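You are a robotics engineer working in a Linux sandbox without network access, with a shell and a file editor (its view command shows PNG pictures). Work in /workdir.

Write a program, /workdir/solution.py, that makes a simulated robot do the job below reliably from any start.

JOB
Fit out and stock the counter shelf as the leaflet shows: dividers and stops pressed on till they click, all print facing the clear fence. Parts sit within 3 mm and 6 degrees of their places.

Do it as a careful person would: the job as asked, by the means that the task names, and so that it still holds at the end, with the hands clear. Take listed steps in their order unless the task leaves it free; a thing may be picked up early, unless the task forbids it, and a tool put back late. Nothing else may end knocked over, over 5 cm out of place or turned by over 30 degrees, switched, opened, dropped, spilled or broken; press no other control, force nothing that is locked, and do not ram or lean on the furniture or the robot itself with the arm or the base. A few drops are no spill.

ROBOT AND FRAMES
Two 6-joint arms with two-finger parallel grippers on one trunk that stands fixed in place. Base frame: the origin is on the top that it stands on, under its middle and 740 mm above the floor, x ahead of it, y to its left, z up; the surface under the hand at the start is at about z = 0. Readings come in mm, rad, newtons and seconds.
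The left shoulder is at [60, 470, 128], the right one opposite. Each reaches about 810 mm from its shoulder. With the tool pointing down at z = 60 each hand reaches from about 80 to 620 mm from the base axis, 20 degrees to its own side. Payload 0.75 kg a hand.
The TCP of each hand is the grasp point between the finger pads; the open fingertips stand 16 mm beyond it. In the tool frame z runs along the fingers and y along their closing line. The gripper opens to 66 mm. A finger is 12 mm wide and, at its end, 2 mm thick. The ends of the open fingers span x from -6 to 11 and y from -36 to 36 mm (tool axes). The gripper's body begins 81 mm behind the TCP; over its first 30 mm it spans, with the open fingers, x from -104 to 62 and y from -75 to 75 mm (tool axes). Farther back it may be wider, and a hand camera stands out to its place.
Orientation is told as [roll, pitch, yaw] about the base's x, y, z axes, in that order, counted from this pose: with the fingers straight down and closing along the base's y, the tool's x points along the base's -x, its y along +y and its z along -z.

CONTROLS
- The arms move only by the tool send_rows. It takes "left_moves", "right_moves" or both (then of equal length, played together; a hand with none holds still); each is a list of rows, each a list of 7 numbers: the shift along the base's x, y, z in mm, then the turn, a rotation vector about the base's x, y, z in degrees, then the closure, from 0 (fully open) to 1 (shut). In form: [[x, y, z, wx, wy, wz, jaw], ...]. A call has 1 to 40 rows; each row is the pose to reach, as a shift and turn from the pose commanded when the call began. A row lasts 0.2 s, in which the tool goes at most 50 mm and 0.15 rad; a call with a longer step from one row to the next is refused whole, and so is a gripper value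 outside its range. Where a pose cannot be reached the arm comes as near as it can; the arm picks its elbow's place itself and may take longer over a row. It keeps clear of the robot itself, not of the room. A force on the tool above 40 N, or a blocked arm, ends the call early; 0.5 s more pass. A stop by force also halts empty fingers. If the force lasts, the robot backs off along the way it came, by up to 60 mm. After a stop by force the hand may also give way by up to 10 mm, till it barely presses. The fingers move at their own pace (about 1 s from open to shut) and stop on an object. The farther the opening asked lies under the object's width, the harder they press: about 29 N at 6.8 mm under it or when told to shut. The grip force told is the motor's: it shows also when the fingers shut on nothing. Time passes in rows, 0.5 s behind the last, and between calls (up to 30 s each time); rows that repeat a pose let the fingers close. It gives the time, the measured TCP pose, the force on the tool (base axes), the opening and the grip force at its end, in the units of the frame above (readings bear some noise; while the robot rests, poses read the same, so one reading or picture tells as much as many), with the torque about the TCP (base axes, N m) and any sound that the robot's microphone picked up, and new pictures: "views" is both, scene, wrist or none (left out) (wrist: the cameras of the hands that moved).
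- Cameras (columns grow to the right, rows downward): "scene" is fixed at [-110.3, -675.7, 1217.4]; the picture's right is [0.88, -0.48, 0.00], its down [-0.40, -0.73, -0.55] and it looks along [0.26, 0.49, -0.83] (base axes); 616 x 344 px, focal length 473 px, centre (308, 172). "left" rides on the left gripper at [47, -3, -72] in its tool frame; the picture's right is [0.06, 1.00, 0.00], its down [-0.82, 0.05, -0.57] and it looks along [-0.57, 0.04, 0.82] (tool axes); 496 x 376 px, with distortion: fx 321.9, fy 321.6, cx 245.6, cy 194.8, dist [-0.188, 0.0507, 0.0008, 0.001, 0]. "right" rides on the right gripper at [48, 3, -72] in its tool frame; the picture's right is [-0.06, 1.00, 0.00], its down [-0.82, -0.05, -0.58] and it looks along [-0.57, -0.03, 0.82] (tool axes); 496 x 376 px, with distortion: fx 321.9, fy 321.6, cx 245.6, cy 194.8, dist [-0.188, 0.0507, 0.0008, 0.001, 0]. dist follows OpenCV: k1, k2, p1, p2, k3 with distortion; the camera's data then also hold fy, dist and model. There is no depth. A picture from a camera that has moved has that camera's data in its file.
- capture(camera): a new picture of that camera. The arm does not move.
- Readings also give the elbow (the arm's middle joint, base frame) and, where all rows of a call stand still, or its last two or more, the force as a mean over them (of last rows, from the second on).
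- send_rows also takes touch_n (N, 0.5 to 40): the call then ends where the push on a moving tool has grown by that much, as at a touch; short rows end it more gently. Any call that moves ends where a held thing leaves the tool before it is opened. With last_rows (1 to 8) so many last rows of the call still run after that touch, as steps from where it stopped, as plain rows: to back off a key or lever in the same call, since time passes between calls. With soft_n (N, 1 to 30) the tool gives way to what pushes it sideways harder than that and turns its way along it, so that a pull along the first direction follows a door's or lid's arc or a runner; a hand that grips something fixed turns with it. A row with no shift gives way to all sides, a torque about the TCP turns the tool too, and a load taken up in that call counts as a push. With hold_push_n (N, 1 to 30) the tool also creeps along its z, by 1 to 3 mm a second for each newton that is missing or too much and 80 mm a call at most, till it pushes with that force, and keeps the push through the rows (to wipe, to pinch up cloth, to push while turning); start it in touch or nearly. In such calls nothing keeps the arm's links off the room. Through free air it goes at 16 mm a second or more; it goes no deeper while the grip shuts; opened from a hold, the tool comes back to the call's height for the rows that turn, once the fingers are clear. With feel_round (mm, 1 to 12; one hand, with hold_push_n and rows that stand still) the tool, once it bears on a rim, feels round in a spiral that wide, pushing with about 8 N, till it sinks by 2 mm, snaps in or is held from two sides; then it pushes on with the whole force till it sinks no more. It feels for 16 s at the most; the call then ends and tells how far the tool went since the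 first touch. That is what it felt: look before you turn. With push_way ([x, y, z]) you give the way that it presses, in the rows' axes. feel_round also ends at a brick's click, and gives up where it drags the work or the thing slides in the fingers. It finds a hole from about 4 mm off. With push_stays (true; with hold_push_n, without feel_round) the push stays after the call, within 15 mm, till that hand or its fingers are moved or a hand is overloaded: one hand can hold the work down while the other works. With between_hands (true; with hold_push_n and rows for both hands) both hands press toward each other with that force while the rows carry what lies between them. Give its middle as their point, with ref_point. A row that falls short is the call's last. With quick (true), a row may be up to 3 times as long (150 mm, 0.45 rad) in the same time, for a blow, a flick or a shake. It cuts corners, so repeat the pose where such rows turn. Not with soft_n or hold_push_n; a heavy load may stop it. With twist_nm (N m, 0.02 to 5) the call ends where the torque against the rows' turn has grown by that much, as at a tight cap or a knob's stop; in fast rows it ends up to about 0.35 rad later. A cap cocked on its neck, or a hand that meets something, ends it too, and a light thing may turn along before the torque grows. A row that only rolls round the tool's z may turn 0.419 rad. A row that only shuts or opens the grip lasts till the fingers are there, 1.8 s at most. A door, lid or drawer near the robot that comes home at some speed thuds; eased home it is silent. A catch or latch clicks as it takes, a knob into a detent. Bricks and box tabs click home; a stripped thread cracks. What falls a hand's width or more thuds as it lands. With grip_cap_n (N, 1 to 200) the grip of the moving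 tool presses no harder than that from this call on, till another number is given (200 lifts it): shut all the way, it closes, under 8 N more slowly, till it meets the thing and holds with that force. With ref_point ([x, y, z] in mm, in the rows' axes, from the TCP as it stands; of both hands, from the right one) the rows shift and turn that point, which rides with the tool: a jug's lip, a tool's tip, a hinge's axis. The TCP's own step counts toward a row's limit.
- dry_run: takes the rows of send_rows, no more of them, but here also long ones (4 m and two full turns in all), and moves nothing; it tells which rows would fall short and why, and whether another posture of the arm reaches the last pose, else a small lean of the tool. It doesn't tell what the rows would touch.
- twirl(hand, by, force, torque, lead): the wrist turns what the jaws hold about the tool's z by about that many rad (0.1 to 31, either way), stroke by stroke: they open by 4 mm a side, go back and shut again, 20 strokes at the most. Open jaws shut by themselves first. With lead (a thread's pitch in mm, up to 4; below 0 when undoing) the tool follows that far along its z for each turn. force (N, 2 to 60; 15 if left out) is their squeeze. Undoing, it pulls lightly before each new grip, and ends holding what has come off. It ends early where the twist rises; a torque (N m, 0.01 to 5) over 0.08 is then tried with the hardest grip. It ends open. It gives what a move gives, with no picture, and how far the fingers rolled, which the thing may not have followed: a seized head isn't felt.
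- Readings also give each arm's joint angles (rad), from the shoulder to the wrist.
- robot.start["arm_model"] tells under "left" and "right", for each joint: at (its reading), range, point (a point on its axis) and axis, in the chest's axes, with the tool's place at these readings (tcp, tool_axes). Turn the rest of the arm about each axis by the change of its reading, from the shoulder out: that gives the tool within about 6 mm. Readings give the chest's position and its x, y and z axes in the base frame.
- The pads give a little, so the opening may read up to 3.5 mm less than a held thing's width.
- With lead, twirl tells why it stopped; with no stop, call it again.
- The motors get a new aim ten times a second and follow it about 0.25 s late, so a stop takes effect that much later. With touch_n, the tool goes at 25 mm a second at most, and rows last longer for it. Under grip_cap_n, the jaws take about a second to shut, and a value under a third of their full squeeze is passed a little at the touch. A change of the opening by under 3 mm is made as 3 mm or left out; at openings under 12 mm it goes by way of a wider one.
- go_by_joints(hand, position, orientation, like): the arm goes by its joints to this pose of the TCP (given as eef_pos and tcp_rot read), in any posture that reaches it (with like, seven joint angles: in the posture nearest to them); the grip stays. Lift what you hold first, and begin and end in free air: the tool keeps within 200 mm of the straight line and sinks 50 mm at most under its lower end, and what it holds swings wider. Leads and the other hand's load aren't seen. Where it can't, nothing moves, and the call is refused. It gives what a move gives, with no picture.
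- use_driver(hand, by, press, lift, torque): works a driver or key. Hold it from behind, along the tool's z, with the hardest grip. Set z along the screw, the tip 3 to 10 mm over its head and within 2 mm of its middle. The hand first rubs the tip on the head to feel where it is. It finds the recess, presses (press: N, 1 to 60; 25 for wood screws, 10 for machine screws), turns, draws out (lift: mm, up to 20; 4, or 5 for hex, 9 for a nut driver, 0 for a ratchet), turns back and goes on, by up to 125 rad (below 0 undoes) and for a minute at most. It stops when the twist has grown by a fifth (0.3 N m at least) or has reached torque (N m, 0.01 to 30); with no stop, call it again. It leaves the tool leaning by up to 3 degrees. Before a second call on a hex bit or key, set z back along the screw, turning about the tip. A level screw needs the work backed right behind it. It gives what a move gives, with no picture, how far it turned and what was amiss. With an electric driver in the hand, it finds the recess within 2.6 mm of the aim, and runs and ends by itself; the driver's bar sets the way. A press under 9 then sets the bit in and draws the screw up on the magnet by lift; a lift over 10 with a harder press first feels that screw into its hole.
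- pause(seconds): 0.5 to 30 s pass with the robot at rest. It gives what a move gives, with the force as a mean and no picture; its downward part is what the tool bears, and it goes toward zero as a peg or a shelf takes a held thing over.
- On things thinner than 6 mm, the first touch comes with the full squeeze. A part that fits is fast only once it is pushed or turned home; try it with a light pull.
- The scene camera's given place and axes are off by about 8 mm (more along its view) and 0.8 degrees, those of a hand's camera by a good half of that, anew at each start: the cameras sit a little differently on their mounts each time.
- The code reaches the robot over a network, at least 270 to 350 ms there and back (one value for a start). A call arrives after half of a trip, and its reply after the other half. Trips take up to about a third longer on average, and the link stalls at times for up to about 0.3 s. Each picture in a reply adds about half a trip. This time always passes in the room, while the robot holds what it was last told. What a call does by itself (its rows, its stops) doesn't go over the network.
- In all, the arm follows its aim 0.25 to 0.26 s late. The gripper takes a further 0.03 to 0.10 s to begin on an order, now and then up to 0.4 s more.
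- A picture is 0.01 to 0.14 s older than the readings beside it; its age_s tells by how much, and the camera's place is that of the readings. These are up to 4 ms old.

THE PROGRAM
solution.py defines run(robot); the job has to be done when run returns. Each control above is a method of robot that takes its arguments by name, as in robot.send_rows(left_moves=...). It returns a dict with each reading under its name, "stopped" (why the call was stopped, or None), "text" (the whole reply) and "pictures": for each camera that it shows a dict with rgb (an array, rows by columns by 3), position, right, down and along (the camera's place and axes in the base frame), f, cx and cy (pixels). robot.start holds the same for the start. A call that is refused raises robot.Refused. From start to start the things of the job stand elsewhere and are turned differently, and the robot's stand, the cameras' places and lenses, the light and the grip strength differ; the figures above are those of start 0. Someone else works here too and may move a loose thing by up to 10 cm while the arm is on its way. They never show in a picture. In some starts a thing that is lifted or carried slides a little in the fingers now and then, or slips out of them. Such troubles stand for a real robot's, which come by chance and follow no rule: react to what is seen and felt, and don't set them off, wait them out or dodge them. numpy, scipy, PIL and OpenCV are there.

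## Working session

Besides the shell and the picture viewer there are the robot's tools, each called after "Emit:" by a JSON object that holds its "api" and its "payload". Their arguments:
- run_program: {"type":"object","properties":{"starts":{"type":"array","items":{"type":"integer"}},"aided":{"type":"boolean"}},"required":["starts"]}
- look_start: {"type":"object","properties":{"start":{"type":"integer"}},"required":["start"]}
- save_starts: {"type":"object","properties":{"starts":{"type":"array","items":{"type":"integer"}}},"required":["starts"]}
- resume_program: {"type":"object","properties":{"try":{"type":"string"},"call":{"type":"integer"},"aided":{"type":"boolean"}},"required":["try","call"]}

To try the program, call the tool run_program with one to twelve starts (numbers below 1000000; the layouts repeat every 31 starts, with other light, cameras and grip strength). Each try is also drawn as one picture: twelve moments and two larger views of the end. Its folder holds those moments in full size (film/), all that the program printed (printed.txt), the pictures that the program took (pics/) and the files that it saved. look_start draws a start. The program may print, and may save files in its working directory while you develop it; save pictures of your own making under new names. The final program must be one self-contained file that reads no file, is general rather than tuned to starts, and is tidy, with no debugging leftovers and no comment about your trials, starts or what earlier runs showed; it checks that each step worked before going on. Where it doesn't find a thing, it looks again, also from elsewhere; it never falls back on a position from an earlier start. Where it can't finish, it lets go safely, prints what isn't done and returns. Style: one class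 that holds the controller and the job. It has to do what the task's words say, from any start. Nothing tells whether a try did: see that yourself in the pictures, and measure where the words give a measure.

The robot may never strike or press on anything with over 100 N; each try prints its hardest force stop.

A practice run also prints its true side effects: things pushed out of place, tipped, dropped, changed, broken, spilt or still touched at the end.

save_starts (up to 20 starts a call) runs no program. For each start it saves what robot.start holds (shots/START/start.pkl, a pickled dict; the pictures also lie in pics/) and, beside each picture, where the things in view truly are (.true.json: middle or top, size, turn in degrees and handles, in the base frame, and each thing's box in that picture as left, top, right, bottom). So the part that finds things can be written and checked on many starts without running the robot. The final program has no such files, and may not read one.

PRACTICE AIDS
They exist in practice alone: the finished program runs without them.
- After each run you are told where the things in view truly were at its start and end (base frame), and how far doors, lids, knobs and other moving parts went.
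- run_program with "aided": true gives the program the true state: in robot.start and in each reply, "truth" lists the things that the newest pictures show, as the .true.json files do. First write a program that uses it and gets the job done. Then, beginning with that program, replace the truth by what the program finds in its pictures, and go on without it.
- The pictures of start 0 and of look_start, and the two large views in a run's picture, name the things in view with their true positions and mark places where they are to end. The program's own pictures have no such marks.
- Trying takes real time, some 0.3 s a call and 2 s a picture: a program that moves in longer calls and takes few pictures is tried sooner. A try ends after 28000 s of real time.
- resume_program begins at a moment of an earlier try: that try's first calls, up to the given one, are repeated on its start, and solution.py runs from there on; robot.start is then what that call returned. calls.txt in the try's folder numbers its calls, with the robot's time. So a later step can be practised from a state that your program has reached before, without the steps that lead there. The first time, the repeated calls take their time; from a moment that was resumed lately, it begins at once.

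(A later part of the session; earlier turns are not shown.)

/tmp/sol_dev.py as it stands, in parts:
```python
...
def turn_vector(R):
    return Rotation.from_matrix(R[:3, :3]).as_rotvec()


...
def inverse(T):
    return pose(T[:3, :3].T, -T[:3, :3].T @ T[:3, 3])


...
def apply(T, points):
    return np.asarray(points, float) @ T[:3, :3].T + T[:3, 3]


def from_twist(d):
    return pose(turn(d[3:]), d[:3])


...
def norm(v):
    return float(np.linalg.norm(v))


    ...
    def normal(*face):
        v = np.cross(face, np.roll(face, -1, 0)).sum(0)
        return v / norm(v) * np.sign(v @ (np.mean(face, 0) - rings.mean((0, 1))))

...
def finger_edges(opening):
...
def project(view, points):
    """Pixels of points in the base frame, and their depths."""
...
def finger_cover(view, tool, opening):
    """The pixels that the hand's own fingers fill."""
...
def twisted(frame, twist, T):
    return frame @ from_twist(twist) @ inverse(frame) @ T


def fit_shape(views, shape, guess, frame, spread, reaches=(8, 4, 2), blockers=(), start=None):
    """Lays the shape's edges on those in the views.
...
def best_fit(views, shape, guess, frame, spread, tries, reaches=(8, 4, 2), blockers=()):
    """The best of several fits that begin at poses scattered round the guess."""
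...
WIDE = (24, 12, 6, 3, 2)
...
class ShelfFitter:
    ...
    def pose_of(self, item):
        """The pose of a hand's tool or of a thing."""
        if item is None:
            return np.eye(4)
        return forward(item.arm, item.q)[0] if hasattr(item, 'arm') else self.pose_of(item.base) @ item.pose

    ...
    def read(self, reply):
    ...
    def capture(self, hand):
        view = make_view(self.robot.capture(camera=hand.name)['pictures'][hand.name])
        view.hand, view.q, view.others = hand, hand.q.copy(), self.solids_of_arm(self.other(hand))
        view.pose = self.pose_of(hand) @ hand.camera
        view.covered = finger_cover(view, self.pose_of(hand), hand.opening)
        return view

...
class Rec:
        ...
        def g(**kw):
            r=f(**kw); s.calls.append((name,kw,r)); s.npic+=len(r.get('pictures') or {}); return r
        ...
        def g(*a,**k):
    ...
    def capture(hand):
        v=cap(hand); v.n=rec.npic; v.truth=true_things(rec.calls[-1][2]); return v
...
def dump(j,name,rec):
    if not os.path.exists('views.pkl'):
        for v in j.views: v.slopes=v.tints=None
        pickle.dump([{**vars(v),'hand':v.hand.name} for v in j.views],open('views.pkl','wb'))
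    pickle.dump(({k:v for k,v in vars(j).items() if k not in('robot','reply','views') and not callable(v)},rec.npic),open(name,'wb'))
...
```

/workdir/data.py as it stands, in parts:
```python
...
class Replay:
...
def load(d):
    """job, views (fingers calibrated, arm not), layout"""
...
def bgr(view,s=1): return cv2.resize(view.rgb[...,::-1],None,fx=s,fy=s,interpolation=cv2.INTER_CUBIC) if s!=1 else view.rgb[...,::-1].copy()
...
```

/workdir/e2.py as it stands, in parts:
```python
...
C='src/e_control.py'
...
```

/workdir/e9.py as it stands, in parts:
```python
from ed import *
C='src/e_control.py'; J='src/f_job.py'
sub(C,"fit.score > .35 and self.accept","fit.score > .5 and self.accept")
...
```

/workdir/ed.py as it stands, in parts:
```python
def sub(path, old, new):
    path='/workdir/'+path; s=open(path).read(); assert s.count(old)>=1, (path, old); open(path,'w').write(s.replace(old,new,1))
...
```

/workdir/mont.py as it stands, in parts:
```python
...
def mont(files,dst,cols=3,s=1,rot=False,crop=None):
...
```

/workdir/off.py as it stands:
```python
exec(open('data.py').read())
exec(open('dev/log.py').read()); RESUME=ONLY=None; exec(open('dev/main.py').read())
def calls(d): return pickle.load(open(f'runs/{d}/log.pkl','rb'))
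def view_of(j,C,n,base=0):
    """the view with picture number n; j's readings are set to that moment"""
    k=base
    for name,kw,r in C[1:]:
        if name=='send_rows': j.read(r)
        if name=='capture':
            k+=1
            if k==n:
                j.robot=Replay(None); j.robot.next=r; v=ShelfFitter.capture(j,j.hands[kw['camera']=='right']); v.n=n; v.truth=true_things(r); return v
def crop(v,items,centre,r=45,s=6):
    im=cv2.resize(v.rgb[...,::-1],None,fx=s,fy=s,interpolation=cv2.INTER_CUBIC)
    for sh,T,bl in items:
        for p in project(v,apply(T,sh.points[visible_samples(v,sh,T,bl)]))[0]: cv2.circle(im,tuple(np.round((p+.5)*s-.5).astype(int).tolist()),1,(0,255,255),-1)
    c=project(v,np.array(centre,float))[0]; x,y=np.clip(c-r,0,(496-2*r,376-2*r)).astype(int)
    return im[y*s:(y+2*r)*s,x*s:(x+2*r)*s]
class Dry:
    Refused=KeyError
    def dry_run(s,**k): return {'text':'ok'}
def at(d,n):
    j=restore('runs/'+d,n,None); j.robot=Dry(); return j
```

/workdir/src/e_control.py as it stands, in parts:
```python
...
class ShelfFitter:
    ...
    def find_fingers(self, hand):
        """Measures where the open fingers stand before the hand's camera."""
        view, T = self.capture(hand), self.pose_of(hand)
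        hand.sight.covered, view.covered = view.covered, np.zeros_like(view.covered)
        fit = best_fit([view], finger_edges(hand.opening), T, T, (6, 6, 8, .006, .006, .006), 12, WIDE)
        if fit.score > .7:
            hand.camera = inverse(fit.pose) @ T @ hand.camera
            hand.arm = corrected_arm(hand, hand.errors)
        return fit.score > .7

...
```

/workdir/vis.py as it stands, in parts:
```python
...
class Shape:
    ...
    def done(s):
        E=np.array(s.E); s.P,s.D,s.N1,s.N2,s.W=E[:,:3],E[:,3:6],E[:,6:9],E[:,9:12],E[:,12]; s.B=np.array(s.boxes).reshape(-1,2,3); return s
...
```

View /workdir/v/a.jpg

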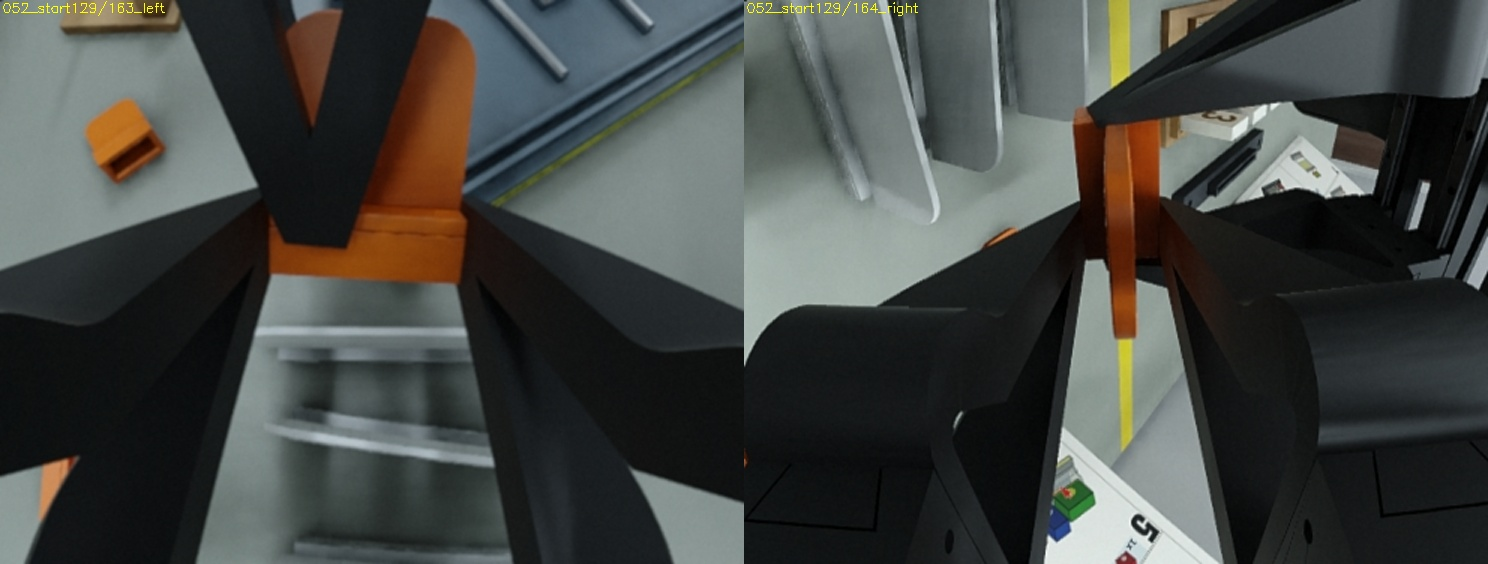

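```bash
cd /workdir && cat > t24.py <<'E'
exec(open('off.py').read())
import glob,sys
for d in sorted(glob.glob('runs/051_*'))+sorted(glob.glob('runs/048_*')):
    d=d[5:]; n=min(int(f.split('state')[1][:-4]) for f in glob.glob(f'runs/{d}/state*.pkl'))
    j=at(d,n); C=calls(d); k=ShelfFitter(type('R',(),dict(start=C[0][2]))())
    print(d,*[f'{h.name[0]} {(h.camera-g.camera)[:3,3]} {np.degrees(turn_vector(inverse(g.camera)@h.camera))} err {np.degrees(h.errors[:6])} {h.errors[6:]}' for h,g in zip(j.hands,k.hands)],sep='\n   ')
E
python3 t24.py; grep -n "def corrected_arm" -B2 -A60 src/*.py | cut -d- -f3- | cut -c1-170
```

```text
051_start117
   l [ 5.2  1.4 -4.4] [0.1 0.1 0.1] err [ 0.4 -0.3 -0.6 -1.2 -0.3  4. ] [ 0.5 -2.8  3.3  0.  -0.  -0. ]
   r [-2.4  2.4 -1.9] [-0.1 -0.1  0. ] err [-1.4  0.2 -0.7  3.9  0.8  2.3] [-0.1 -0.5  0.5 -0.   0.   0. ]
051_start118
   l [-0.7  1.9 -3.5] [-0.2  0.2  0.1] err [-0.1 -0.   0.  -0.5  0.4 -0.9] [ 1.2 -0.6  0.5 -0.  -0.  -0. ]
   r [ 2.3 -0.6 -0.5] [-0.1 -0.2 -0.1] err [ 0.9  0.1 -0.3 -1.4 -0.8 -4.5] [ 0.  -0.2  0.8 -0.   0.  -0. ]
051_start119
   l [ 1.4  1.1 -5. ] [0.  0.1 0. ] err [ 0.5  0.1  0.2  1.1 -3.2  1.8] [ 0.4  0.3 -0.3  0.  -0.  -0. ]
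   r [-5.7  3.6  3.1] [ 0.1 -0.   0.2] err [ 0.7  0.7 -0.4 -4.8  0.9 -0.9] [-0.3  0.7  0.4  0.   0.   0. ]
051_start120
   l [ 1.3  1.3 -8.4] [-0.3  0.1 -0. ] err [ 0.  -0.3  0.2  1.7 -2.7 -1. ] [ 1.  -2.   1.4 -0.  -0.  -0. ]
   r [ 6.2 -2.4 -1.6] [ 0.1 -0.2 -0.4] err [-0.8 -0.  -0.4  0.1  0.4 -0.2] [ 0.  -0.2  1.5  0.   0.   0. ]
051_start121
   l [-1.9  1.8  0.1] [ 0.1  0.4 -0. ] err [ 0.5 -0.4  0.4 -2.2  0.1 -5.8] [ 0.4 -1.6  0.9 -0.  -0.   0. ]
   r [-4.4  3.3 -0.1] [-0.1 -0.2  0.1] err [-1.4 -0.5  0.5  4.4 -0.5 -3.8] [ 0.  -0.3  0.6 -0.   0.  -0. ]
051_start122
   l [ 1.7  4.6 -5.2] [ 0.   0.4 -0.6] err [-0.8  0.2  0.1  1.3 -3.6 -2.2] [ 0.4 -0.   0.2  0.   0.   0. ]
   r [-2.3  0.6  6.5] [-0.4 -0.2 -0.1] err [-1.6 -0.3 -0.6  4.4 -2.2  1. ] [-1.5 -2.6  2.1 -0.   0.   0. ]
051_start123
   l [ 1.3  0.7 -2.4] [-0.   0.2  0. ] err [ 0.8 -0.2 -0.  -0.5 -2.  -1.3] [ 0.4 -1.7  1.6 -0.  -0.  -0. ]
   r [ 6.4  1.3 -4.2] [ 0.1 -0.1 -0.2] err [-1.4  0.3 -0.2  1.2  1.8 -2.4] [-0.3  0.7 -0.5  0.   0.   0. ]
051_start124
   l [ 0.7 -0.7  3.5] [ 0.2  0.1 -0.3] err [ 1.3  1.1 -0.6 -3.3 -0.1  2.7] [-0.1  2.2 -0.7  0.  -0.  -0. ]
   r [-7.9 -3.   2.6] [ 0.  -0.   0.2] err [ 2.2  1.4 -0.6 -6.4  0.  -1.3] [ 0.3  2.4 -0.9  0.   0.   0. ]
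051_start125
   l [-1.7 -5.2 -2. ] [ 0.1  0.1 -0.2] err [ 0.1  0.2  0.2 -1.8  1.8  1.4] [ 0.7  1.3 -0.4  0.  -0.  -0. ]
   r [ 3.6 -0.2 -4.3] [-0.  -0.2  0.2] err [ 2.5  0.6 -0.6 -4.7 -0.7 -0.6] [0.2 0.2 0.3 0.  0.  0. ]
051_start126
   l [-2.6 -4.5 -4.6] [-0.2  0.3 -0.5] err [-0.9 -0.5  0.2  2.1 -1.1  1. ] [ 0.7 -0.8 -1.  -0.  -0.  -0. ]
   r [-2.7 -1.1 -4.1] [-0.3 -0.1 -0.1] err [ 0.5  0.5 -0.  -0.6 -2.5 -0.1] [ 0.3  0.4 -0.1 -0.  -0.  -0. ]
051_start127
   l [ 6.5  0.9 -5.7] [0.2 0.1 0.3] err [-0.7 -0.1 -0.1  1.   1.9 -1.5] [ 0.6  0.3  0.6  0.  -0.  -0. ]
   r [ 0.5  2.7 -3.3] [-0.  -0.2  0.1] err [ 0.9  0.2 -0.4 -1.5 -0.2 -0.6] [-0.1 -0.2  0.6  0.   0.   0. ]
051_start129
   l [-6.3  0.7  5.1] [0.1 0.3 0.1] err [ 0.9  0.4 -0.2 -3.6  1.2  0.8] [ 1.1  0.6  1.3  0.  -0.  -0. ]
   r [ 1.1 -0.4  3.7] [-0.1 -0.1 -0.1] err [ 1.4 -0.1  0.1 -3.2 -0.6 -4.6] [ -0.2   5.2 -18.4  -0.    0.    0. ]
048_start103
   l [-4.   3.  -2.8] [-0.  -0.   0.2] err [ 1.3  0.5 -0.2 -4.5  2.3 -0.1] [ 0.9  1.6  0.6  0.  -0.  -0. ]
   r [-3.9 -1.3  5.4] [ 0.4 -0.2  0.3] err [-0.1  0.5 -0.5  0.5  1.8  0.4] [ 0.2  1.9 -1.   0.   0.   0. ]
048_start105
   l [ 1.1 -4.8  4.7] [-0.1  0.1  0. ] err [ 1.8  0.1  0.2 -4.  -0.7  3.8] [ 0.1  0.2  0.5 -0.  -0.  -0. ]
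   r [-5.1  6.6  7.2] [-0.1 -0.   0.2] err [-0.9  0.3 -0.   1.8  1.3  0.6] [-0.3  1.   0.1  0.   0.   0. ]
048_start107
   l [ 1.7  1.  -4.4] [0.1 0.2 0.1] err [ 1.7 -0.1  0.4 -2.9 -1.1  2.3] [ 0.1  0.   1.5  0.  -0.  -0. ]
   r [ 10.7   0.6 -11. ] [-0.  -0.2 -0.1] err [-0.5  0.3 -0.3 -0.2  2.6  0.4] [ 0.2  0.5 -0.3 -0.  -0.  -0. ]
048_start109
   l [ 9.5  4.4 -7.5] [-0.   0.4  0.1] err [-0.3 -0.2 -0.1  2.7 -2.7  3.2] [ 0.5 -1.6  2.2 -0.   0.  -0. ]
   r [  1.    2.1 -15.1] [ 0.2 -0.1  0.2] err [-2.3 -0.5 -0.   3.   0.9 -0.9] [-0.2 -1.4  1.5  0.   0.   0. ]
048_start110
   l [-5.8  3.7  4.5] [-0.   0.4 -0.2] err [ 1.2  0.5 -0.6 -2.9 -2.   1. ] [ 0.1 -0.1  1.7  0.  -0.  -0. ]
   r [ 7.5 -3.3 -5.5] [ 0.2 -0.1  0. ] err [ 0.2  0.3 -0.4 -1.9 -0.8  1.8] [0.1 0.6 0.5 0.  0.  0. ]
048_start111
   l [1. 2. 1.] [0.2 0.1 0.5] err [ 1.7  0.1 -0.1 -3.2  0.4 -1.9] [ 0.6  0.3  1.   0.  -0.  -0. ]
   r [-2.5 -1.7  7. ] [ 0.2  0.1 -0. ] err [-0.6  0.2 -0.2  1.   2.6  0.8] [-0.3 -0.3 -0.8 -0.   0.   0. ]
048_start112
   l [-4.2 -1.6  2.5] [ 0.1  0.1 -0.2] err [ 1.5  0.7 -0.6 -3.9 -2.1 -1. ] [ 0.3  0.5  1.   0.  -0.  -0. ]
   r [ 1.1  0.7 -4.2] [ 0.1 -0.4 -0.1] err [ 0.4  0.1 -0.  -1.5 -1.5  0.9] [ 0.6 -0.1  1.1  0.  -0.  -0. ]
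048_start113
   l [-0.3  1.6 -2.6] [ 0.2  0.2 -0. ] err [-0.7 -0.6  0.5  1.   1.8 -0.1] [ 0.8 -0.4  1.8  0.  -0.  -0. ]
   r [ 0.7  0.5 -0.5] [-0.1  0.   0.3] err [-0.3 -0.2 -0.5  1.4  1.6  1.7] [-0.4 -0.5  1.2  0.   0.   0. ]
048_start114
   l [11.7 -0.8 -7.3] [0.2 0.3 0.4] err [-0.2 -0.2  0.1  0.6  0.1 -0.1] [-0.1 -0.3  1.3  0.   0.   0. ]
   r [ 10.   -2.5 -11.8] [ 0.  -0.4 -0.1] err [ 0.3  0.3  0.  -1.7  0.3  1.2] [ 0.3  0.4  0.4  0.  -0.  -0. ]
048_start115
   l [ 0.  -2.7 -2.9] [0.  0.3 0.5] err [-0.  -0.2  0.1  1.7 -1.6 -0. ] [ 0.4 -0.4 -0.1 -0.  -0.  -0. ]
   r [-4.   0.4 -1. ] [-0.  -0.   0.3] err [-0.3 -0.2 -0.2 -0.4  0.9 -2.3] [-0.3 -0.6  2.1  0.   0.   0. ]
048_start116
   l [-1.  -3.4  1.2] [-0.1  0.5  0.6] err [-1.  -0.7 -0.2  4.   0.1  1. ] [ 0.  -1.4  1.9  0.   0.   0. ]
   r [-0.6  1.3 -5.2] [ 0.  -0.1  0.5] err [-0.2  0.   0.2 -0.5  1.8  0.9] [-0.5 -1.2 -0.  -0.   0.   0. ]
048_start98
   l [ 0.4 -1.8 -5.9] [-0.1 -0.   0.5] err [ 1.   0.1  0.2 -3.6  1.   0.7] [ 1.9  0.4  2.1  0.  -0.  -0. ]
   r [-7.3  2.3  4. ] [-0.1 -0.4  0.1] err [ 1.5 -0.   0.2 -3.2 -0.7 -4.5] [ 0.2 -0.1  0.5  0.   0.  -0. ]
# ---------------------------------------------------------------- calibration

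src/d_paths.py:152:def corrected_arm(hand, errors):
    """The arm up to the true fingers, given the errors of its six joints and of its camera's mount."""
    mount = hand.camera @ from_twist(errors[6:]) @ inverse(hand.camera)
    return Record(**{**vars(hand.model), 'zero': hand.model.zero - errors[:6],
                     'tool': hand.model.tool @ mount})


ERROR_SPREAD = np.array([.03, .015, .015, .05, .05, .05, 4, 4, 6, .006, .006, .006])
SIGHTING_SPREAD = np.array([.6, .6, .6, .002, .002, .002])


def make_sighting(view, fit):
    """The shelf as the camera sees it, and the weights for a misfit, taken in the shelf's frame."""
    camera = inverse(fit.pose) @ view.pose
    R = camera[:3, :3]
    carry = np.block([[R, np.cross(camera[:3, 3], R.T).T], [np.zeros((3, 3)), R]]) * SIGHTING_SPREAD
    covariance = np.linalg.inv(fit.information) + carry @ carry.T
    return Record(hand=view.hand, q=view.q, shelf=inverse(camera), weights=np.linalg.inv(np.linalg.cholesky(covariance)))


def fit_errors(hands, sightings, shelf):
    """The errors of each arm and the shelf's pose that explain the sightings, and each one's misfit."""
    def misfits(x):
        arms = {hand.name: corrected_arm(hand, errors * ERROR_SPREAD) for hand, errors in zip(hands, x[3:].reshape(-1, 12))}
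        T = on_table(*x[:3])
        return np.array([s.weights @ twist_in(T, forward(arms[s.hand.name], s.q)[0] @ s.hand.camera @ s.shelf, T)
                         for s in sightings])

    def residuals(x):
        rows = misfits(x)
        squares = (rows ** 2).sum(1, keepdims=True) / 30 + 1e-9
        return np.r_[(rows * np.sqrt(np.log1p(squares) / squares)).ravel(), x[3:]]

    x = np.concatenate([[*shelf[:2, 3], heading(shelf)], *[hand.errors / ERROR_SPREAD for hand in hands]])
    x = least_squares(lambda x: np.r_[misfits(x).ravel(), x[3:]], x, loss='soft_l1', f_scale=3, max_nfev=15).x
    x = least_squares(residuals, x, max_nfev=15).x
    return x[3:].reshape(-1, 12) * ERROR_SPREAD, on_table(*x[:3]), np.linalg.norm(misfits(x), axis=1)
```

```bash
cd /workdir && cat src/c_vision.py; cat data.py
```

```text
# ---------------------------------------------------------------- pictures

def make_view(picture):
    axes = np.array([picture['right'], picture['down'], picture['along']]).T
    rgb = np.ascontiguousarray(picture['rgb'])
    return Record(rgb=rgb, pose=pose(Rotation.from_matrix(axes).as_matrix(), picture['position']),
                  focal=np.array([picture['f'], picture.get('fy', picture['f'])]),
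                  centre=np.array([picture['cx'], picture['cy']]),
                  lens=np.array(picture.get('dist', np.zeros(5)), float),
                  covered=np.zeros(rgb.shape[:2], bool), others=[])


def project(view, points):
    """Pixels of points in the base frame, and their depths."""
    P = (points - view.pose[:3, 3]) @ view.pose[:3, :3]
    depth = np.maximum(P[..., 2], 1.0)
    x, y = P[..., 0] / depth, P[..., 1] / depth
    r = np.minimum(x * x + y * y, 1.8)
    k1, k2, p1, p2, k3 = view.lens
    gain = 1 + r * (k1 + r * (k2 + r * k3))
    bent = np.stack([x * gain + 2 * p1 * x * y + p2 * (r + 2 * x * x),
                     y * gain + p1 * (r + 2 * y * y) + 2 * p2 * x * y], -1)
    return bent * view.focal + view.centre, P[..., 2]


def in_sight(view, points):
    """Which points fall on a part of the picture that the hand's own fingers leave free."""
    pixels, depth = project(view, points)
    height, width = view.covered.shape
    u, v = np.clip(pixels[..., 0], 0, width - 1).astype(int), np.clip(pixels[..., 1], 0, height - 1).astype(int)
    return (depth > 20) & (u > 2) & (u < width - 4) & (v > 2) & (v < height - 4) & ~view.covered[v, u]


def sample(image, pixels):
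    grid = pixels.astype(np.float32).reshape(-1, pixels.shape[-2], 2)
    return cv2.remap(image, grid, None, cv2.INTER_LINEAR).reshape(pixels.shape[:-1] + image.shape[2:])


def finger_cover(view, tool, opening):
    """The pixels that the hand's own fingers fill."""
    wedge = np.zeros(view.covered.shape, np.uint8)
    for side in (1, -1):
        def corners(z, side=side):
            x0, x1, inner, outer = finger_section(z, opening)
            return [(x0, side * (inner + .045 * (TIP[2] - z)), z), (x1 - 1, side * (outer - 1), z),
                    (x1, side * inner, z), (x0, side * outer, z)]
        for z in np.arange(TIP[2], -50, -8):
            pixels, depth = project(view, apply(tool, corners(z) + corners(z - 8)))
            if (depth > 8).all():
                cv2.fillConvexPoly(wedge, cv2.convexHull(np.round(pixels).astype(np.int32)), 1)
    dark = (cv2.blur(view.rgb, (3, 3)).max(2) < 55).astype(np.uint8)
    dark = cv2.morphologyEx(dark, cv2.MORPH_OPEN, np.ones((15, 15), np.uint8))
    dark[:int(view.centre[1])] = 0
    wedge |= dark & cv2.dilate(wedge, np.ones((61, 61), np.uint8))
    return cv2.dilate(wedge, cv2.getStructuringElement(cv2.MORPH_ELLIPSE, (9, 9))) > 0


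def remembered(function):
    """The function of a view, with its results kept for the latest few pictures."""
    kept = {}

    def look_up(view):
        key = id(view.rgb)
        kept[key] = kept.pop(key, None) or (view.rgb, function(view))
        if len(kept) > 6:
            del kept[next(iter(kept))]
        return kept[key][1]

    return look_up


@remembered
def slopes(view):
    """Colour gradients along the columns and rows, relative to the brightness round about."""
    image = cv2.GaussianBlur(view.rgb.astype(np.float32), (0, 0), .5)
    level = 32 * (cv2.GaussianBlur(image.mean(2), (0, 0), 8)[..., None] + 25)
    return cv2.Scharr(image, -1, 1, 0) / level, cv2.Scharr(image, -1, 0, 1) / level


def visible_samples(view, shape, T, blockers):
    eye, points = apply(inverse(T), view.pose[:3, 3]), apply(T, shape.points)
    way = eye - shape.points
    way /= np.linalg.norm(way, axis=1)[:, None]
    facing = np.maximum(*[(way * n).sum(1) for n in shape.normals]) > .01
    index = np.flatnonzero(facing & (np.abs((way * shape.tangents).sum(1)) < .985) & in_sight(view, points))
    index = index[~hidden(eye, shape.points[index], shape.solids, -.3)]
    return index[~hidden(view.pose[:3, 3], points[index], [*blockers, *view.others], 1.0)]


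def find_edges(view, shape, T, index, reach):
    """For each edge sample: its normal in the picture, and the places and strengths of edges along that."""
    points = apply(T, shape.points[index])
    pixels = project(view, points)[0]
    along = project(view, points + .3 * shape.tangents[index] @ T[:3, :3].T)[0] - pixels
    along /= np.linalg.norm(along, axis=1)[:, None] + 1e-9
    across = np.c_[-along[:, 1], along[:, 0]]
    bright, outward = [((project(view, points + .01 * way[index] @ T[:3, :3].T)[0] - pixels) * across).sum(1)
                       for way in (shape.bright, sum(shape.normals))]
    offsets = np.arange(-reach - 1, reach + 1.01, .5)
    line = pixels[:, None] + offsets[None, :, None] * across[:, None]
    du, dv = [sum(sample(slope, line + s * along[:, None]) for s in (-1.5, 0, 1.5)) / 3 for slope in slopes(view)]
    rise = du * across[:, 0, None, None] + dv * across[:, 1, None, None]
    skew = du * along[:, 0, None, None] + dv * along[:, 1, None, None]
    size = np.sqrt((rise ** 2).mean(2))
    middle = size[:, 1:-1]
    strength = np.maximum(middle - 1.5 * np.sqrt((skew ** 2).mean(2))[:, 1:-1], 0)
    strength *= (middle > size[:, :-2]) & (middle >= size[:, 2:])
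    strength *= np.where(rise.sum(2)[:, 1:-1] * bright[:, None] < -1e-9, .03, 1)
    strength *= sample(view.covered.astype(np.float32), line)[:, 1:-1] < .5
    if shape.colour:
        near, far, outside = [coloured(view, shape.colour, line[:, 1:-1] + (across.T * np.sign(outward)).T[:, None] * step)
                              for step in (-1.5, -3, 3)]
        strength *= np.where(near + far > 0, 1 - .7 * outside, .02)
    best, rows = np.argsort(-strength, axis=1)[:, :4], np.arange(len(index))[:, None]
    before, peak, after = size[rows, best], size[rows, best + 1], size[rows, best + 2]
    fine = np.clip(.5 * (before - after) / np.minimum(before - 2 * peak + after, -1e-9), -.5, .5)
    strength = strength[rows, best]
    strength = strength ** 2 / (strength ** 2 + .012 ** 2) * (strength / (strength[:, :1] + 1e-9)) ** .4
    return across, (pixels * across).sum(1)[:, None] + offsets[best + 1] + .5 * fine, strength


def edge_terms(view, shape, T, edges, frame, width):
    """Normal equations for a move of the shape, in the given frame, onto the edges; and the weight found and sought."""
    index, across, places, strength = edges
    points, axes, weights = apply(T, shape.points[index]), frame[:3, :3], shape.weights[index]
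    here = (project(view, points + np.vstack([NOWHERE, .05 * axes.T])[:, None])[0] * across).sum(2)
    slope = (here[1:] - here[0]).T / .05
    J = np.c_[slope, np.cross((points - frame[:3, 3]) @ axes, slope)]
    gaps = places - here[0][:, None]
    likely = strength * np.exp(-.5 * (gaps / width) ** 2)
    mass = likely.sum(1)
    weighted = J.T * (.3 * weights * mass / (mass + .15) / width ** 2)
    found = weights @ (strength * np.exp(-.5 * (gaps / .8) ** 2)).max(1)
    return weighted @ J, weighted @ ((likely * gaps).sum(1) / (mass + 1e-9)), found, weights.sum()


def edges_of(view, shape, T, reach, blockers):
    index = visible_samples(view, shape, T, blockers)
    return (index, *find_edges(view, shape, T, index, reach)) if len(index) > 3 else None


def widths(reach):
    return np.geomspace(.6 * reach, max(.25 * reach, .5), 4)


def twist_in(frame, T, guess):
    """The move, in the given frame, that leads from the guess to T."""
    change = inverse(frame) @ T @ inverse(guess) @ frame
    return np.r_[change[:3, 3], cv2.Rodrigues(change[:3, :3])[0][:, 0]]


def twisted(frame, twist, T):
    return frame @ from_twist(twist) @ inverse(frame) @ T


def fit_shape(views, shape, guess, frame, spread, reaches=(8, 4, 2), blockers=(), start=None):
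    """Lays the shape's edges on those in the views.

    spread tells how far the pose may lie from the guess, as shifts and turns in the given frame.
    The result holds the pose, the share of the visible edges that were found and their count.
    """
    T, prior = guess if start is None else start, np.diag(1 / np.array(spread, float) ** 2)
    result = Record(pose=T, score=0.0, count=0, information=prior)
    for reach in reaches:
        seen = [(view, edges) for view in views if (edges := edges_of(view, shape, T, reach, blockers))]
        if not seen:
            return result
        for width in widths(reach):
            H, g, found, sought = map(sum, zip(*[edge_terms(view, shape, T, edges, frame, width) for view, edges in seen]))
            T = twisted(frame, np.linalg.solve(H + prior, g - prior @ twist_in(frame, T, guess)), T)
        result = Record(pose=rigid(T), score=found / sought, count=sum(len(edges[0]) for _, edges in seen),
                        information=H + prior)
    return result


def fit_together(own, witnesses, bodies, frame, spread):
    """Refines the bodies (shape, pose, guess, spread, blockers) and the witnesses' poses, which have this spread."""
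    movers = [*bodies, *witnesses]
    prior = np.diag(1 / np.ravel([body.spread for body in bodies] + [spread] * len(witnesses)) ** 2)
    blocks = np.eye(len(prior)).reshape(len(movers), 6, -1)
    for view in witnesses:
        view.guess = view.pose
    for reach in (3, 2):
        seen = [(view, body, block - eye, edges)
                for body, block in zip(bodies, blocks) for view, eye in zip([own, *witnesses], [0, *blocks[len(bodies):]])
                if (edges := edges_of(view, body.shape, body.pose, reach, body.blockers))]
        for width in widths(reach):
            H, g = prior.copy(), -prior @ np.ravel([twist_in(frame, mover.pose, mover.guess) for mover in movers])
            for view, body, block, edges in seen:
                terms = edge_terms(view, body.shape, body.pose, edges, frame, width)
                H, g = H + block.T @ terms[0] @ block, g + block.T @ terms[1]
            for mover, twist in zip(movers, np.linalg.solve(H, g).reshape(-1, 6)):
                mover.pose = rigid(twisted(frame, twist, mover.pose))


def best_fit(views, shape, guess, frame, spread, tries, reaches=(8, 4, 2), blockers=()):
    """The best of several fits that begin at poses scattered round the guess."""
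    draws = np.random.default_rng(0).normal(size=(tries, 6)) * spread * .7
    draws[0] = 0
    fits = [fit_shape(views, shape, guess, frame, spread, reaches, blockers, twisted(frame, d, guess)) for d in draws]
    most = max(fit.count for fit in fits) + 1
    return max(fits, key=lambda fit: fit.score * min(1, 1.25 * fit.count / most)
               - norm(twist_in(frame, fit.pose, guess) / spread) ** 2 / (most + 40))
import pickle,glob,os,numpy as np,build,time,sys
from mont import mont
exec(build.source())
np.set_printoptions(precision=1,suppress=True,linewidth=200)
KIND={'counter shelf':'shelf','front fence':'fence','header board':'header','dish bar pack':'green','freshener pack':'blue','rose soap pack':'red','lane divider':'divider','back stop':'stop','panel holder':'holder','counter shelf leaflet':'leaflet','offer sign leaflet':'leaflet'}
def true_things(r):
    t=r.get('truth') or []
    return t if isinstance(t,list) else t['things']
def true_pose(t):
    k=KIND.get(t['name']); c=t['centre']
    if k=='stop': return shift(*c)@about('z',t['yaw'])@about('x',t['tilt'])@shift(z=-21)
    return shift(c[0],c[1],t['foot_top_z'][0])@about('z',t['yaw']+(90 if k=='divider' else 0))
def layout(C):
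    out=[]
    for n,k,r in C:
        for t in true_things(r):
            if not any(o['name']==t['name'] and norm(np.array(o['centre'])-t['centre'])<5 for o in out): out.append(t)
    return out
class Replay:
    def __init__(s,start): s.start=start; s.next=None
    def capture(s,camera): return s.next
def load(d):
    """job, views (fingers calibrated, arm not), layout"""
    C=pickle.load(open(d+'/log.pkl','rb')); rp=Replay(C[0][2]); j=ShelfFitter(rp); V=[]; done=set()
    for n,k,r in C[1:]:
        if n=='send_rows': j.read(r)
        if n=='capture':
            h=j.hands[k['camera']]; rp.next=r
            if h.name not in done: done.add(h.name); assert j.find_fingers(h)
            else: V.append(j.capture(h))
    return j,V,layout(C)
def draw(im,view,kind,T,col=(0,255,255),s=1):
    sh=SHAPES[kind]; i=visible_samples(view,sh,T,[])
    for p in project(view,apply(T,sh.points[i]))[0]: cv2.circle(im,tuple(np.round((p+.5)*s-.5).astype(int).tolist()),0,col,-1)
    return im
def bgr(view,s=1): return cv2.resize(view.rgb[...,::-1],None,fx=s,fy=s,interpolation=cv2.INTER_CUBIC) if s!=1 else view.rgb[...,::-1].copy()
SURVEYS=sorted(glob.glob('runs/011_start*'))
def load_cal(d):
    j,V,L=load(d); E,Ts=pickle.load(open(d+'/cal.pkl','rb'))
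    for h,e in zip(j.hands.values(),E): h.errors=e; h.arm=corrected_arm(h,e)
    for v in V: v.pose=forward(v.hand.arm,v.q)[0]@v.hand.camera
    T=true_pose([t for t in L if t['name']=='counter shelf'][0]); G=Ts@inverse(T)
    return j,V,[Record(kind=KIND.get(t['name'],t['name']),pose=G@true_pose(t),t=t) for t in L],Ts
```

```bash
cd /workdir && cat > t25.py <<'E'
# collect finger views (first capture of each hand) with the calibrated mount
exec(open('off.py').read())
import glob,sys
out=[]
for d in sorted(glob.glob('runs/04[0-8]_*')+glob.glob('runs/051_*')+glob.glob('runs/03[5-9]_*')):
    d=d[5:]; S=[int(f.split('state')[1][:-4]) for f in glob.glob(f'runs/{d}/state*.pkl')]
    if not S or not os.path.exists(f'runs/{d}/views.pkl'): continue
    try: C=calls(d)
    except Exception as e: continue
    if C[0][2]['t']>1: continue
    st,_=pickle.load(open(f'runs/{d}/state{min(S)}.pkl','rb'))
    rp=Replay(C[0][2]); k=ShelfFitter(rp); done=set()
    for n,kw,r in C[1:]:
        if n=='send_rows': k.read(r)
        if n=='capture' and kw['camera'] not in done:
            done.add(kw['camera']); i=kw['camera']=='right'; h=k.hands[i]; rp.next=r; v=k.capture(h); v.hand=None; v.covered[:]=False
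            g=st['hands'][i]
            out.append(Record(d=d,name=h.name,view=v,T=k.pose_of(h),opening=h.opening,nominal=h.camera,found=g.camera,errors=g.errors))
        if len(done)==2: break
pickle.dump([vars(o)|{'view':vars(o.view)} for o in out],open('fing.pkl','wb')); print(len(out))
for o in out:
    if norm(o.errors[6:9])>3.2: print(o.d,o.name,(o.found-o.nominal)[:3,3],o.errors[6:9])
E
time python3 t25.py
```

```text
146
045_start62 right [-2.6 -4.5 -1.4] [ 0.5  2.4 -2. ]
051_start117 left [ 5.2  1.4 -4.4] [ 0.5 -2.8  3.3]
051_start122 right [-2.3  0.6  6.5] [-1.5 -2.6  2.1]
051_start129 right [ 1.1 -0.4  3.7] [ -0.2   5.2 -18.4]
real	0m10.781s
user	0m8.200s
sys	0m1.764s
```

```bash
cd /workdir && cat > t26.py <<'E'
exec(open('off.py').read())
O=[Record(**{**o,'view':Record(**o['view'])}) for o in pickle.load(open('fing.pkl','rb'))]
D=[]
ims=[]
for o in O:
    sh=finger_edges(o.opening); T=o.T
    f=best_fit([o.view],sh,T,T,(6,6,8,.006,.006,.006),12,WIDE)
    g=best_fit([o.view],sh,T,T,(10,6,12,.006,.006,.006),60,WIDE)
    a,b=[(inverse(x.pose)@T@o.nominal-o.nominal)[:3,3] for x in (f,g)]
    cal=((o.found@from_twist(o.errors[6:]))-o.nominal)[:3,3]
    D.append(np.r_[b,f.score,g.score])
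    if norm(a-b)>1.5 or g.score<.85: print(o.d,o.name,a,f'{f.score:.2f}/{f.count}',b,f'{g.score:.2f}/{g.count}','cal',cal)
    if o.d=='051_start129' and o.name=='right':
        for x in (f,g):
            im=bgr(o.view,2)
            for p in project(o.view,apply(x.pose,sh.points))[0]: cv2.circle(im,tuple(np.round((p+.5)*2-.5).astype(int).tolist()),1,(0,255,255),-1)
            ims.append(im[150:600])
D=np.array(D); np.set_printoptions(precision=2); print(D.mean(0),D.std(0),D.min(0),D.max(0)); print(np.corrcoef(D[:,:3].T))
mont(ims,'v/a.jpg',1,1)
E
time python3 t26.py
```

```text
035_start6 right [-3.6  3.5  7.3] 0.82/92 [-3.6  3.5  7.3] 0.82/92 cal [-2.7  3.4  7.4]
041_start19 left [ 2.4  4.6 -5.1] 0.81/92 [ 2.5  4.6 -5.1] 0.82/92 cal [ 2.8  4.8 -5.2]
044_start24 right [-6.3  3.2  6.3] 0.55/92 [-7.9  4.7 11.2] 0.91/91 cal [-7.   4.6 11.1]
045_start60 right [ 3.4 -3.2 -6.2] 0.78/92 [ 3.4 -3.2 -6.2] 0.78/92 cal [ 3.5 -4.  -3.9]
045_start61 right [-2.8  0.2  6.6] 0.85/92 [-2.8  0.2  6.6] 0.85/92 cal [-2.6  0.7  6. ]
045_start70 right [  5.1   2.2 -10.4] 0.82/92 [  5.1   2.2 -10.4] 0.82/92 cal [  5.7   2.2 -10.3]
046_start93 right [3.8 0.4 1.5] 0.83/92 [3.8 0.4 1.5] 0.83/92 cal [ 2.8  0.9 -0.2]
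047_start104 left [  2.9  -1.5 -11.4] 0.85/92 [  2.9  -1.5 -11.5] 0.85/92 cal [  3.3  -1.2 -12.2]
048_start116 left [-1.  -3.4  1.2] 0.84/92 [-1.  -3.4  1.3] 0.84/92 cal [-1.  -3.3  3.6]
051_start122 right [-2.3  0.6  6.5] 0.80/92 [-2.3  0.6  6.5] 0.80/92 cal [-1.4 -0.8  9.8]
051_start127 right [ 0.5  2.7 -3.3] 0.84/92 [ 0.5  2.7 -3.3] 0.84/92 cal [ 0.3  2.6 -2.7]
051_start129 right [ 1.1 -0.4  3.7] 0.84/92 [  7.8  -0.2 -16.1] 0.87/92 cal [  7.5  -0.1 -14.3]
[ 0.21  0.24 -1.72  0.91  0.91] [4.16 2.65 5.18 0.05 0.04] [ -9.42  -5.21 -16.1    0.55   0.78] [11.71  8.18 11.19  0.99  0.99]
[[ 1.   -0.16 -0.63]
 [-0.16  1.    0.11]
 [-0.63  0.11  1.  ]]
real	2m2.285s
user	2m2.302s
sys	0m0.112s
```

View /workdir/v/a.jpg

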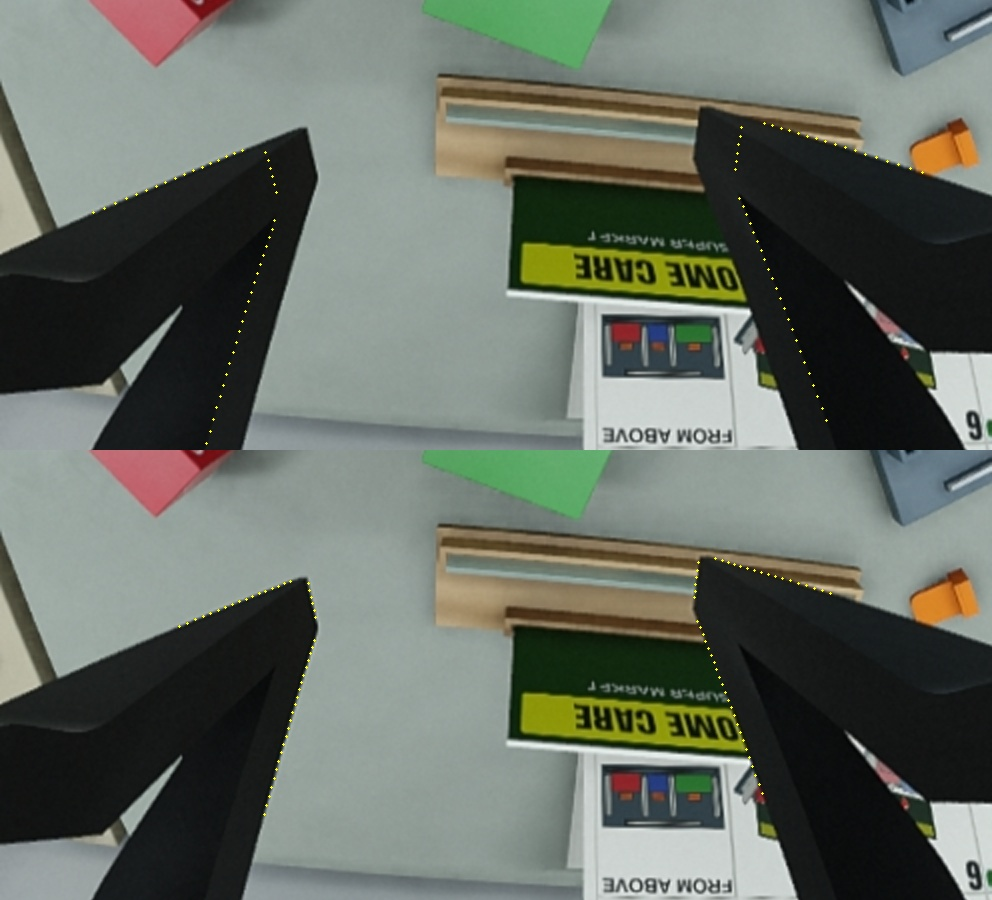

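```bash
cd /workdir && cat > t27.py <<'E'
exec(open('off.py').read())
import sys
O=[Record(**{**o,'view':Record(**o['view'])}) for o in pickle.load(open('fing.pkl','rb'))]
mode=sys.argv[1]; R=[]
for o in O:
    sh=finger_edges(o.opening); T=o.T; v=o.view
    cal=((o.found@from_twist(o.errors[6:]))-o.nominal)[:3,3]
    cov=finger_cover(v,T,o.opening)
    lev=np.percentile(v.rgb[cov].max(1),[50,70,85])
    if mode=='p70': v.rgb=np.maximum(v.rgb,np.uint8(np.percentile(v.rgb[cov].max(1),50)*1.5))
    elif mode!='none': v.rgb=np.maximum(v.rgb,np.uint8(int(mode)))
    spread=np.array((7,5,9,.006,.006,.006))
    draws=np.random.default_rng(0).normal(size=(30,6))*spread*.7; draws[0]=0
    fits=[fit_shape([v],sh,T,T,spread,WIDE,(),twisted(T,d,T)) for d in draws]
    P=np.array([(inverse(x.pose)@T@o.nominal-o.nominal)[:3,3] for x in fits]); S=np.array([x.score*min(1,x.count/80) for x in fits])
    good=np.linalg.norm(P-cal,axis=1)<5.5
    b=P[np.argmax(S*good)]
    R.append([S[good].max() if good.any() else 0,S[~good].max() if (~good).any() else 0,good.sum(),*(b-(o.found-o.nominal)[:3,3]),*lev])
    if R[-1][0]-R[-1][1]<.15 or R[-1][0]<.75 or good.sum()<4: print(o.d,o.name,np.round(R[-1],2).tolist())
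R=np.array(R); np.set_printoptions(precision=2); print(mode,np.median(R,0),R.min(0),R.max(0),np.percentile(np.abs(R[:,3:6]),90,0),sep='\n')
E
(python3 t27.py p70 > o0.txt &) ; python3 t27.py 45 > o1.txt; sleep 5; cat o0.txt o1.txt
```

```text
p70
[  0.89   0.46  24.     0.04  -0.    -0.13  22.    29.   128.  ]
[  0.76   0.     8.    -0.03  -0.23 -19.96  10.    14.    37.  ]
[  0.98   0.63  30.     6.72   0.14  -0.04  39.    75.   186.  ]
[0.07 0.06 0.22]
035_start6 right [0.73, 0.37, 25.0, 0.12, 0.01, -0.4, 16.0, 20.0, 113.0]
041_start19 left [0.72, 0.48, 18.0, -0.07, 0.11, -0.59, 23.0, 31.0, 142.0]
045_start60 right [0.73, 0.39, 25.0, 0.18, -0.08, -0.29, 20.0, 25.0, 111.0]
045_start61 right [0.74, 0.41, 19.0, 0.06, -0.02, -0.18, 18.0, 26.0, 124.0]
051_start122 right [0.73, 0.39, 24.0, 0.15, 0.02, -0.5, 19.0, 27.0, 113.0]
45
[  0.86   0.44  24.     0.06   0.    -0.24  22.    29.   128.  ]
[  0.72   0.     8.    -0.07  -0.14 -20.01  10.    14.    37.  ]
[  0.97   0.61  30.     6.76   0.13  -0.06  39.    75.   186.  ]
[0.13 0.09 0.41]
```

```bash
cd /workdir && cat ed.py && python3 - <<'E'
from ed import *
sub('src/e_control.py','''        """Measures where the open fingers stand before the hand's camera."""
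        view, T = self.capture(hand), self.pose_of(hand)
        hand.sight.covered, view.covered = view.covered, np.zeros_like(view.covered)
        fit = best_fit([view], finger_edges(hand.opening), T, T, (6, 6, 8, .006, .006, .006), 12, WIDE)
''','''        """Measures where the open fingers stand before the hand's camera, by their outline alone."""
        view, T = self.capture(hand), self.pose_of(hand)
        view.rgb = np.maximum(view.rgb, np.uint8(min(1.5 * np.median(view.rgb[view.covered].max(1)), 70)))
        hand.sight.covered, view.covered = view.covered, np.zeros_like(view.covered)
        fit = best_fit([view], finger_edges(hand.opening), T, T, (7, 5, 9, .006, .006, .006), 30, WIDE)
''')
E
grep -n "passed its limit" -B14 -A22 runs/051_start122/say.txt | cut -c1-220; grep -n "passed its limit" -B14 -A14 runs/051_start125/say.txt | cut -c1-220
```

```text
def sub(path, old, new):
    path='/workdir/'+path; s=open(path).read(); assert s.count(old)>=1, (path, old); open(path,'w').write(s.replace(old,new,1))
def between(path, a, b, new):
    path='/workdir/'+path; s=open(path).read(); i=s.index(a); k=s.index(b,i) if b else len(s); open(path,'w').write(s[:i]+new+s[k:])
207-    press (7, 0) [0.8 0.2 5.4] yaw -0.13 F [-0.4 -0.9  3.9]
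208-    press (7, 2) [ 0.8 -0.1  1.9] yaw -0.31 F [-0.9  0.8  1.6]
209-  enter(left [-24   0  18] 0) -> True
210-    press (10, 0.0) [ 0.4 -0.3  1.8] yaw -0.36 F [ 0.5 -3.8 11. ]
211-    send left True None snap [ 1.8 -4.6 14.3]  #497
212-    press (16, 0.0) [ 0.  -0.3  0.6] yaw -0.35 F [ 1.8 -4.6 14.3]
213-  push_home(left [-24   0  18] ) -> True
214-== fence #500
215-plan(fence) -> way(10.7 rightg(x85 c5.3) > rightg(x85 c5.3))
216-pick_up(right fence g(x85 c5.3)) #500 t860 r610
217-  refit holder v98r 0.59/182 [ 3.2  1.6 -4.8] [0.3 0.7 0. ] 
218-  refit holder v99r 0.56/170 [-3.1  2.  -3.5] [ 0.2 -1.1  0. ] 
219-  refit holder v100r 0.59/149 [ 4.4 -2.5 -0.3] [ 0.1 -0.2  0.4] 
220-  refit holder v101r 0.60/162 [-0.3  1.1  1.3] [-0.2 -0.1 -0.7] 
221:  send right False stopped in row 3 (right hand): the force on the tool passed its limit at 55 N (the readings are from after the stop); the commanded pose is now the measured one None [-1.5 -0.4  4.9]  #517
222-  TROUBLE the fingers missed the fence
223-recover() #520 t900 r624
224-== fence #522
225-plan(fence) -> way(11.1 leftg(x-75 c5.6) > leftg(x-75 c5.6))
226-pick_up(left fence g(x-75 c5.6)) #522 t903 r641
227-  refit holder v102l 0.81/126 [-3.3 -1.5  6.1] [0.4 1.2 0.3] 
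228-  refit holder v103l 0.84/155 [-0.5  1.  -2.6] [-0.   0.6 -0.1] 
229-insert(left [  0 -64  18]) #536 t932 r650
230-  refit shelf v104l 0.74/718 [-1.1  1.7 -1.1] [-0.2 -0.4 -0.1] 
231-  refit fence v104l 0.90/32 [ 0.2  0.8 -0.2] [ 0.2 -0.1  0. ] 
232-  measure None [ -1.9 -67.7 117.3] [  -0.9    0.4 -180. ] true [ -3.7 -67.3 120. ] yaw -180 tilt 1
233-  register(view105 shelf) -> True 0.64/1062
234-  refit fence v105r 0.49/238 [-0.7 -0.6  3. ] [-0.4  1.   0.1] 
235-  panel [ -2.  -67.  120.8] tilt 1.7 true [ -2.8 -67.  121. ] yaw -180 tilt 1
236-  glide 1 [-0.2  0.4 19. ] yaw 0.30 F [0.1 0.  0.5]
237-  refit shelf v107l 0.75/389 [-0.4 -0.2  0.7] [ 0.   0.2 -0. ] 
238-  register(view106 shelf) -> True 0.72/1154
239-  refit fence v107l 0.86/219 [ 0.6 -0.2 -0.8] [-0.4 -1.3 -0.2] 
240-  measure view106 [  0.2 -64.4  52.1] [  -0.5   -2.7 -179.7] true [ -0.4 -64.3  53. ] yaw -180 tilt 1
241-    glide 1 [ 0.2  3.3 10.3] yaw -0.22 F [-3.1  2.4 -0.7]
242-    settle 8 [ 0.8 -1.3 12.5] yaw 0.24 F [-0.5  1.  -0.2]
243-    glide 1 [-0.5 -3.1 10. ] yaw 0.10 F [1.5 0.1 4.1]
61-    glide 1 [-0.   0.7  1.8] yaw -0.02 F [3.3 5.9 3. ]
62-  enter(right [89  1 18] 0) -> True
63-    press (10, 0.0) [0.  0.6 1.7] yaw 0.08 F [2.8 6.6 7.7]
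64-    press (16, 0.0) [-0.2  0.7  1.6] yaw -0.02 F [0.3 3.3 8.8]
65-    press (21, 0.0) [-0.1  0.8  1.5] yaw -0.02 F [ 0.1  1.2 14.1]
66-    press (26, 0.0) [-0.1  0.7  1.5] yaw 0.08 F [ 1.5  5.6 17.2]
67-    send right True None snap [ 0.3  2.5 21. ]  #334
68-    press (31, 1.0) [-0.   0.3  0.6] yaw -0.08 F [ 0.3  2.5 21. ]
69-  push_home(right [89  1 18] ) -> True
70-== stop #337
71-plan(stop) -> way(13.0 leftg(x0 c5.0) > rightg(x0 c0.0) meet)
72-pick_up(left stop g(x0 c5.0)) #337 t511 r337
73-  refit stop v66l 0.85/151 [ 0.9  2.8 -1.4] [-0.2  1.   0. ] 
74-  refit stop v67l 0.88/125 [ 0.1 -0.3  0.2] [-0.3  0.3  0.1] 
75:  send left False stopped in row 3 (left hand): the force on the tool passed its limit at 41 N (the readings are from after the stop); the commanded pose is now the measured one None [-2.1 -3.   7.1]  #345
76-  TROUBLE the fingers missed the stop
77-recover() #348 t538 r344
78-== stop #350
79-plan(stop) -> way(10.8 leftg(x0 c2.8) > rightg(x0 c0.0) meet)
80-pick_up(left stop g(x0 c2.8)) #429 t541 r360
81-  refit stop v68l 0.83/143 [-2.7  0.4  0.5] [-0.   0.4  1.9] 
82-  refit stop v69l 0.83/134 [ 0.3  0.3 -0.2] [ 0.5 -0.   0.1] 
83-hand_over(left ?) #439 t587 r366
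84-  refit stop v70l 0.71/88 [0.7 0.  1.4] [-0.6 -0.5  1.1] 
85-  refit stop v71r 0.64/120 [ 0.7 -4.5  0.7] [ 2.1 -2.9  2.2] 
86-  refit stop v72r 0.64/122 [-0.1 -0.5  0.3] [-0.3 -0.   0.8] 
87-insert(right [10  1 18]) #453 t614 r380
88-  refit shelf v73r 0.70/407 [-0.   0.8 -0.7] [0.6 0.  0.2] 
89-  refit stop v73r 0.57/95 [ 0.  -0.5  0.5] [1.3 0.5 0. ] 
```

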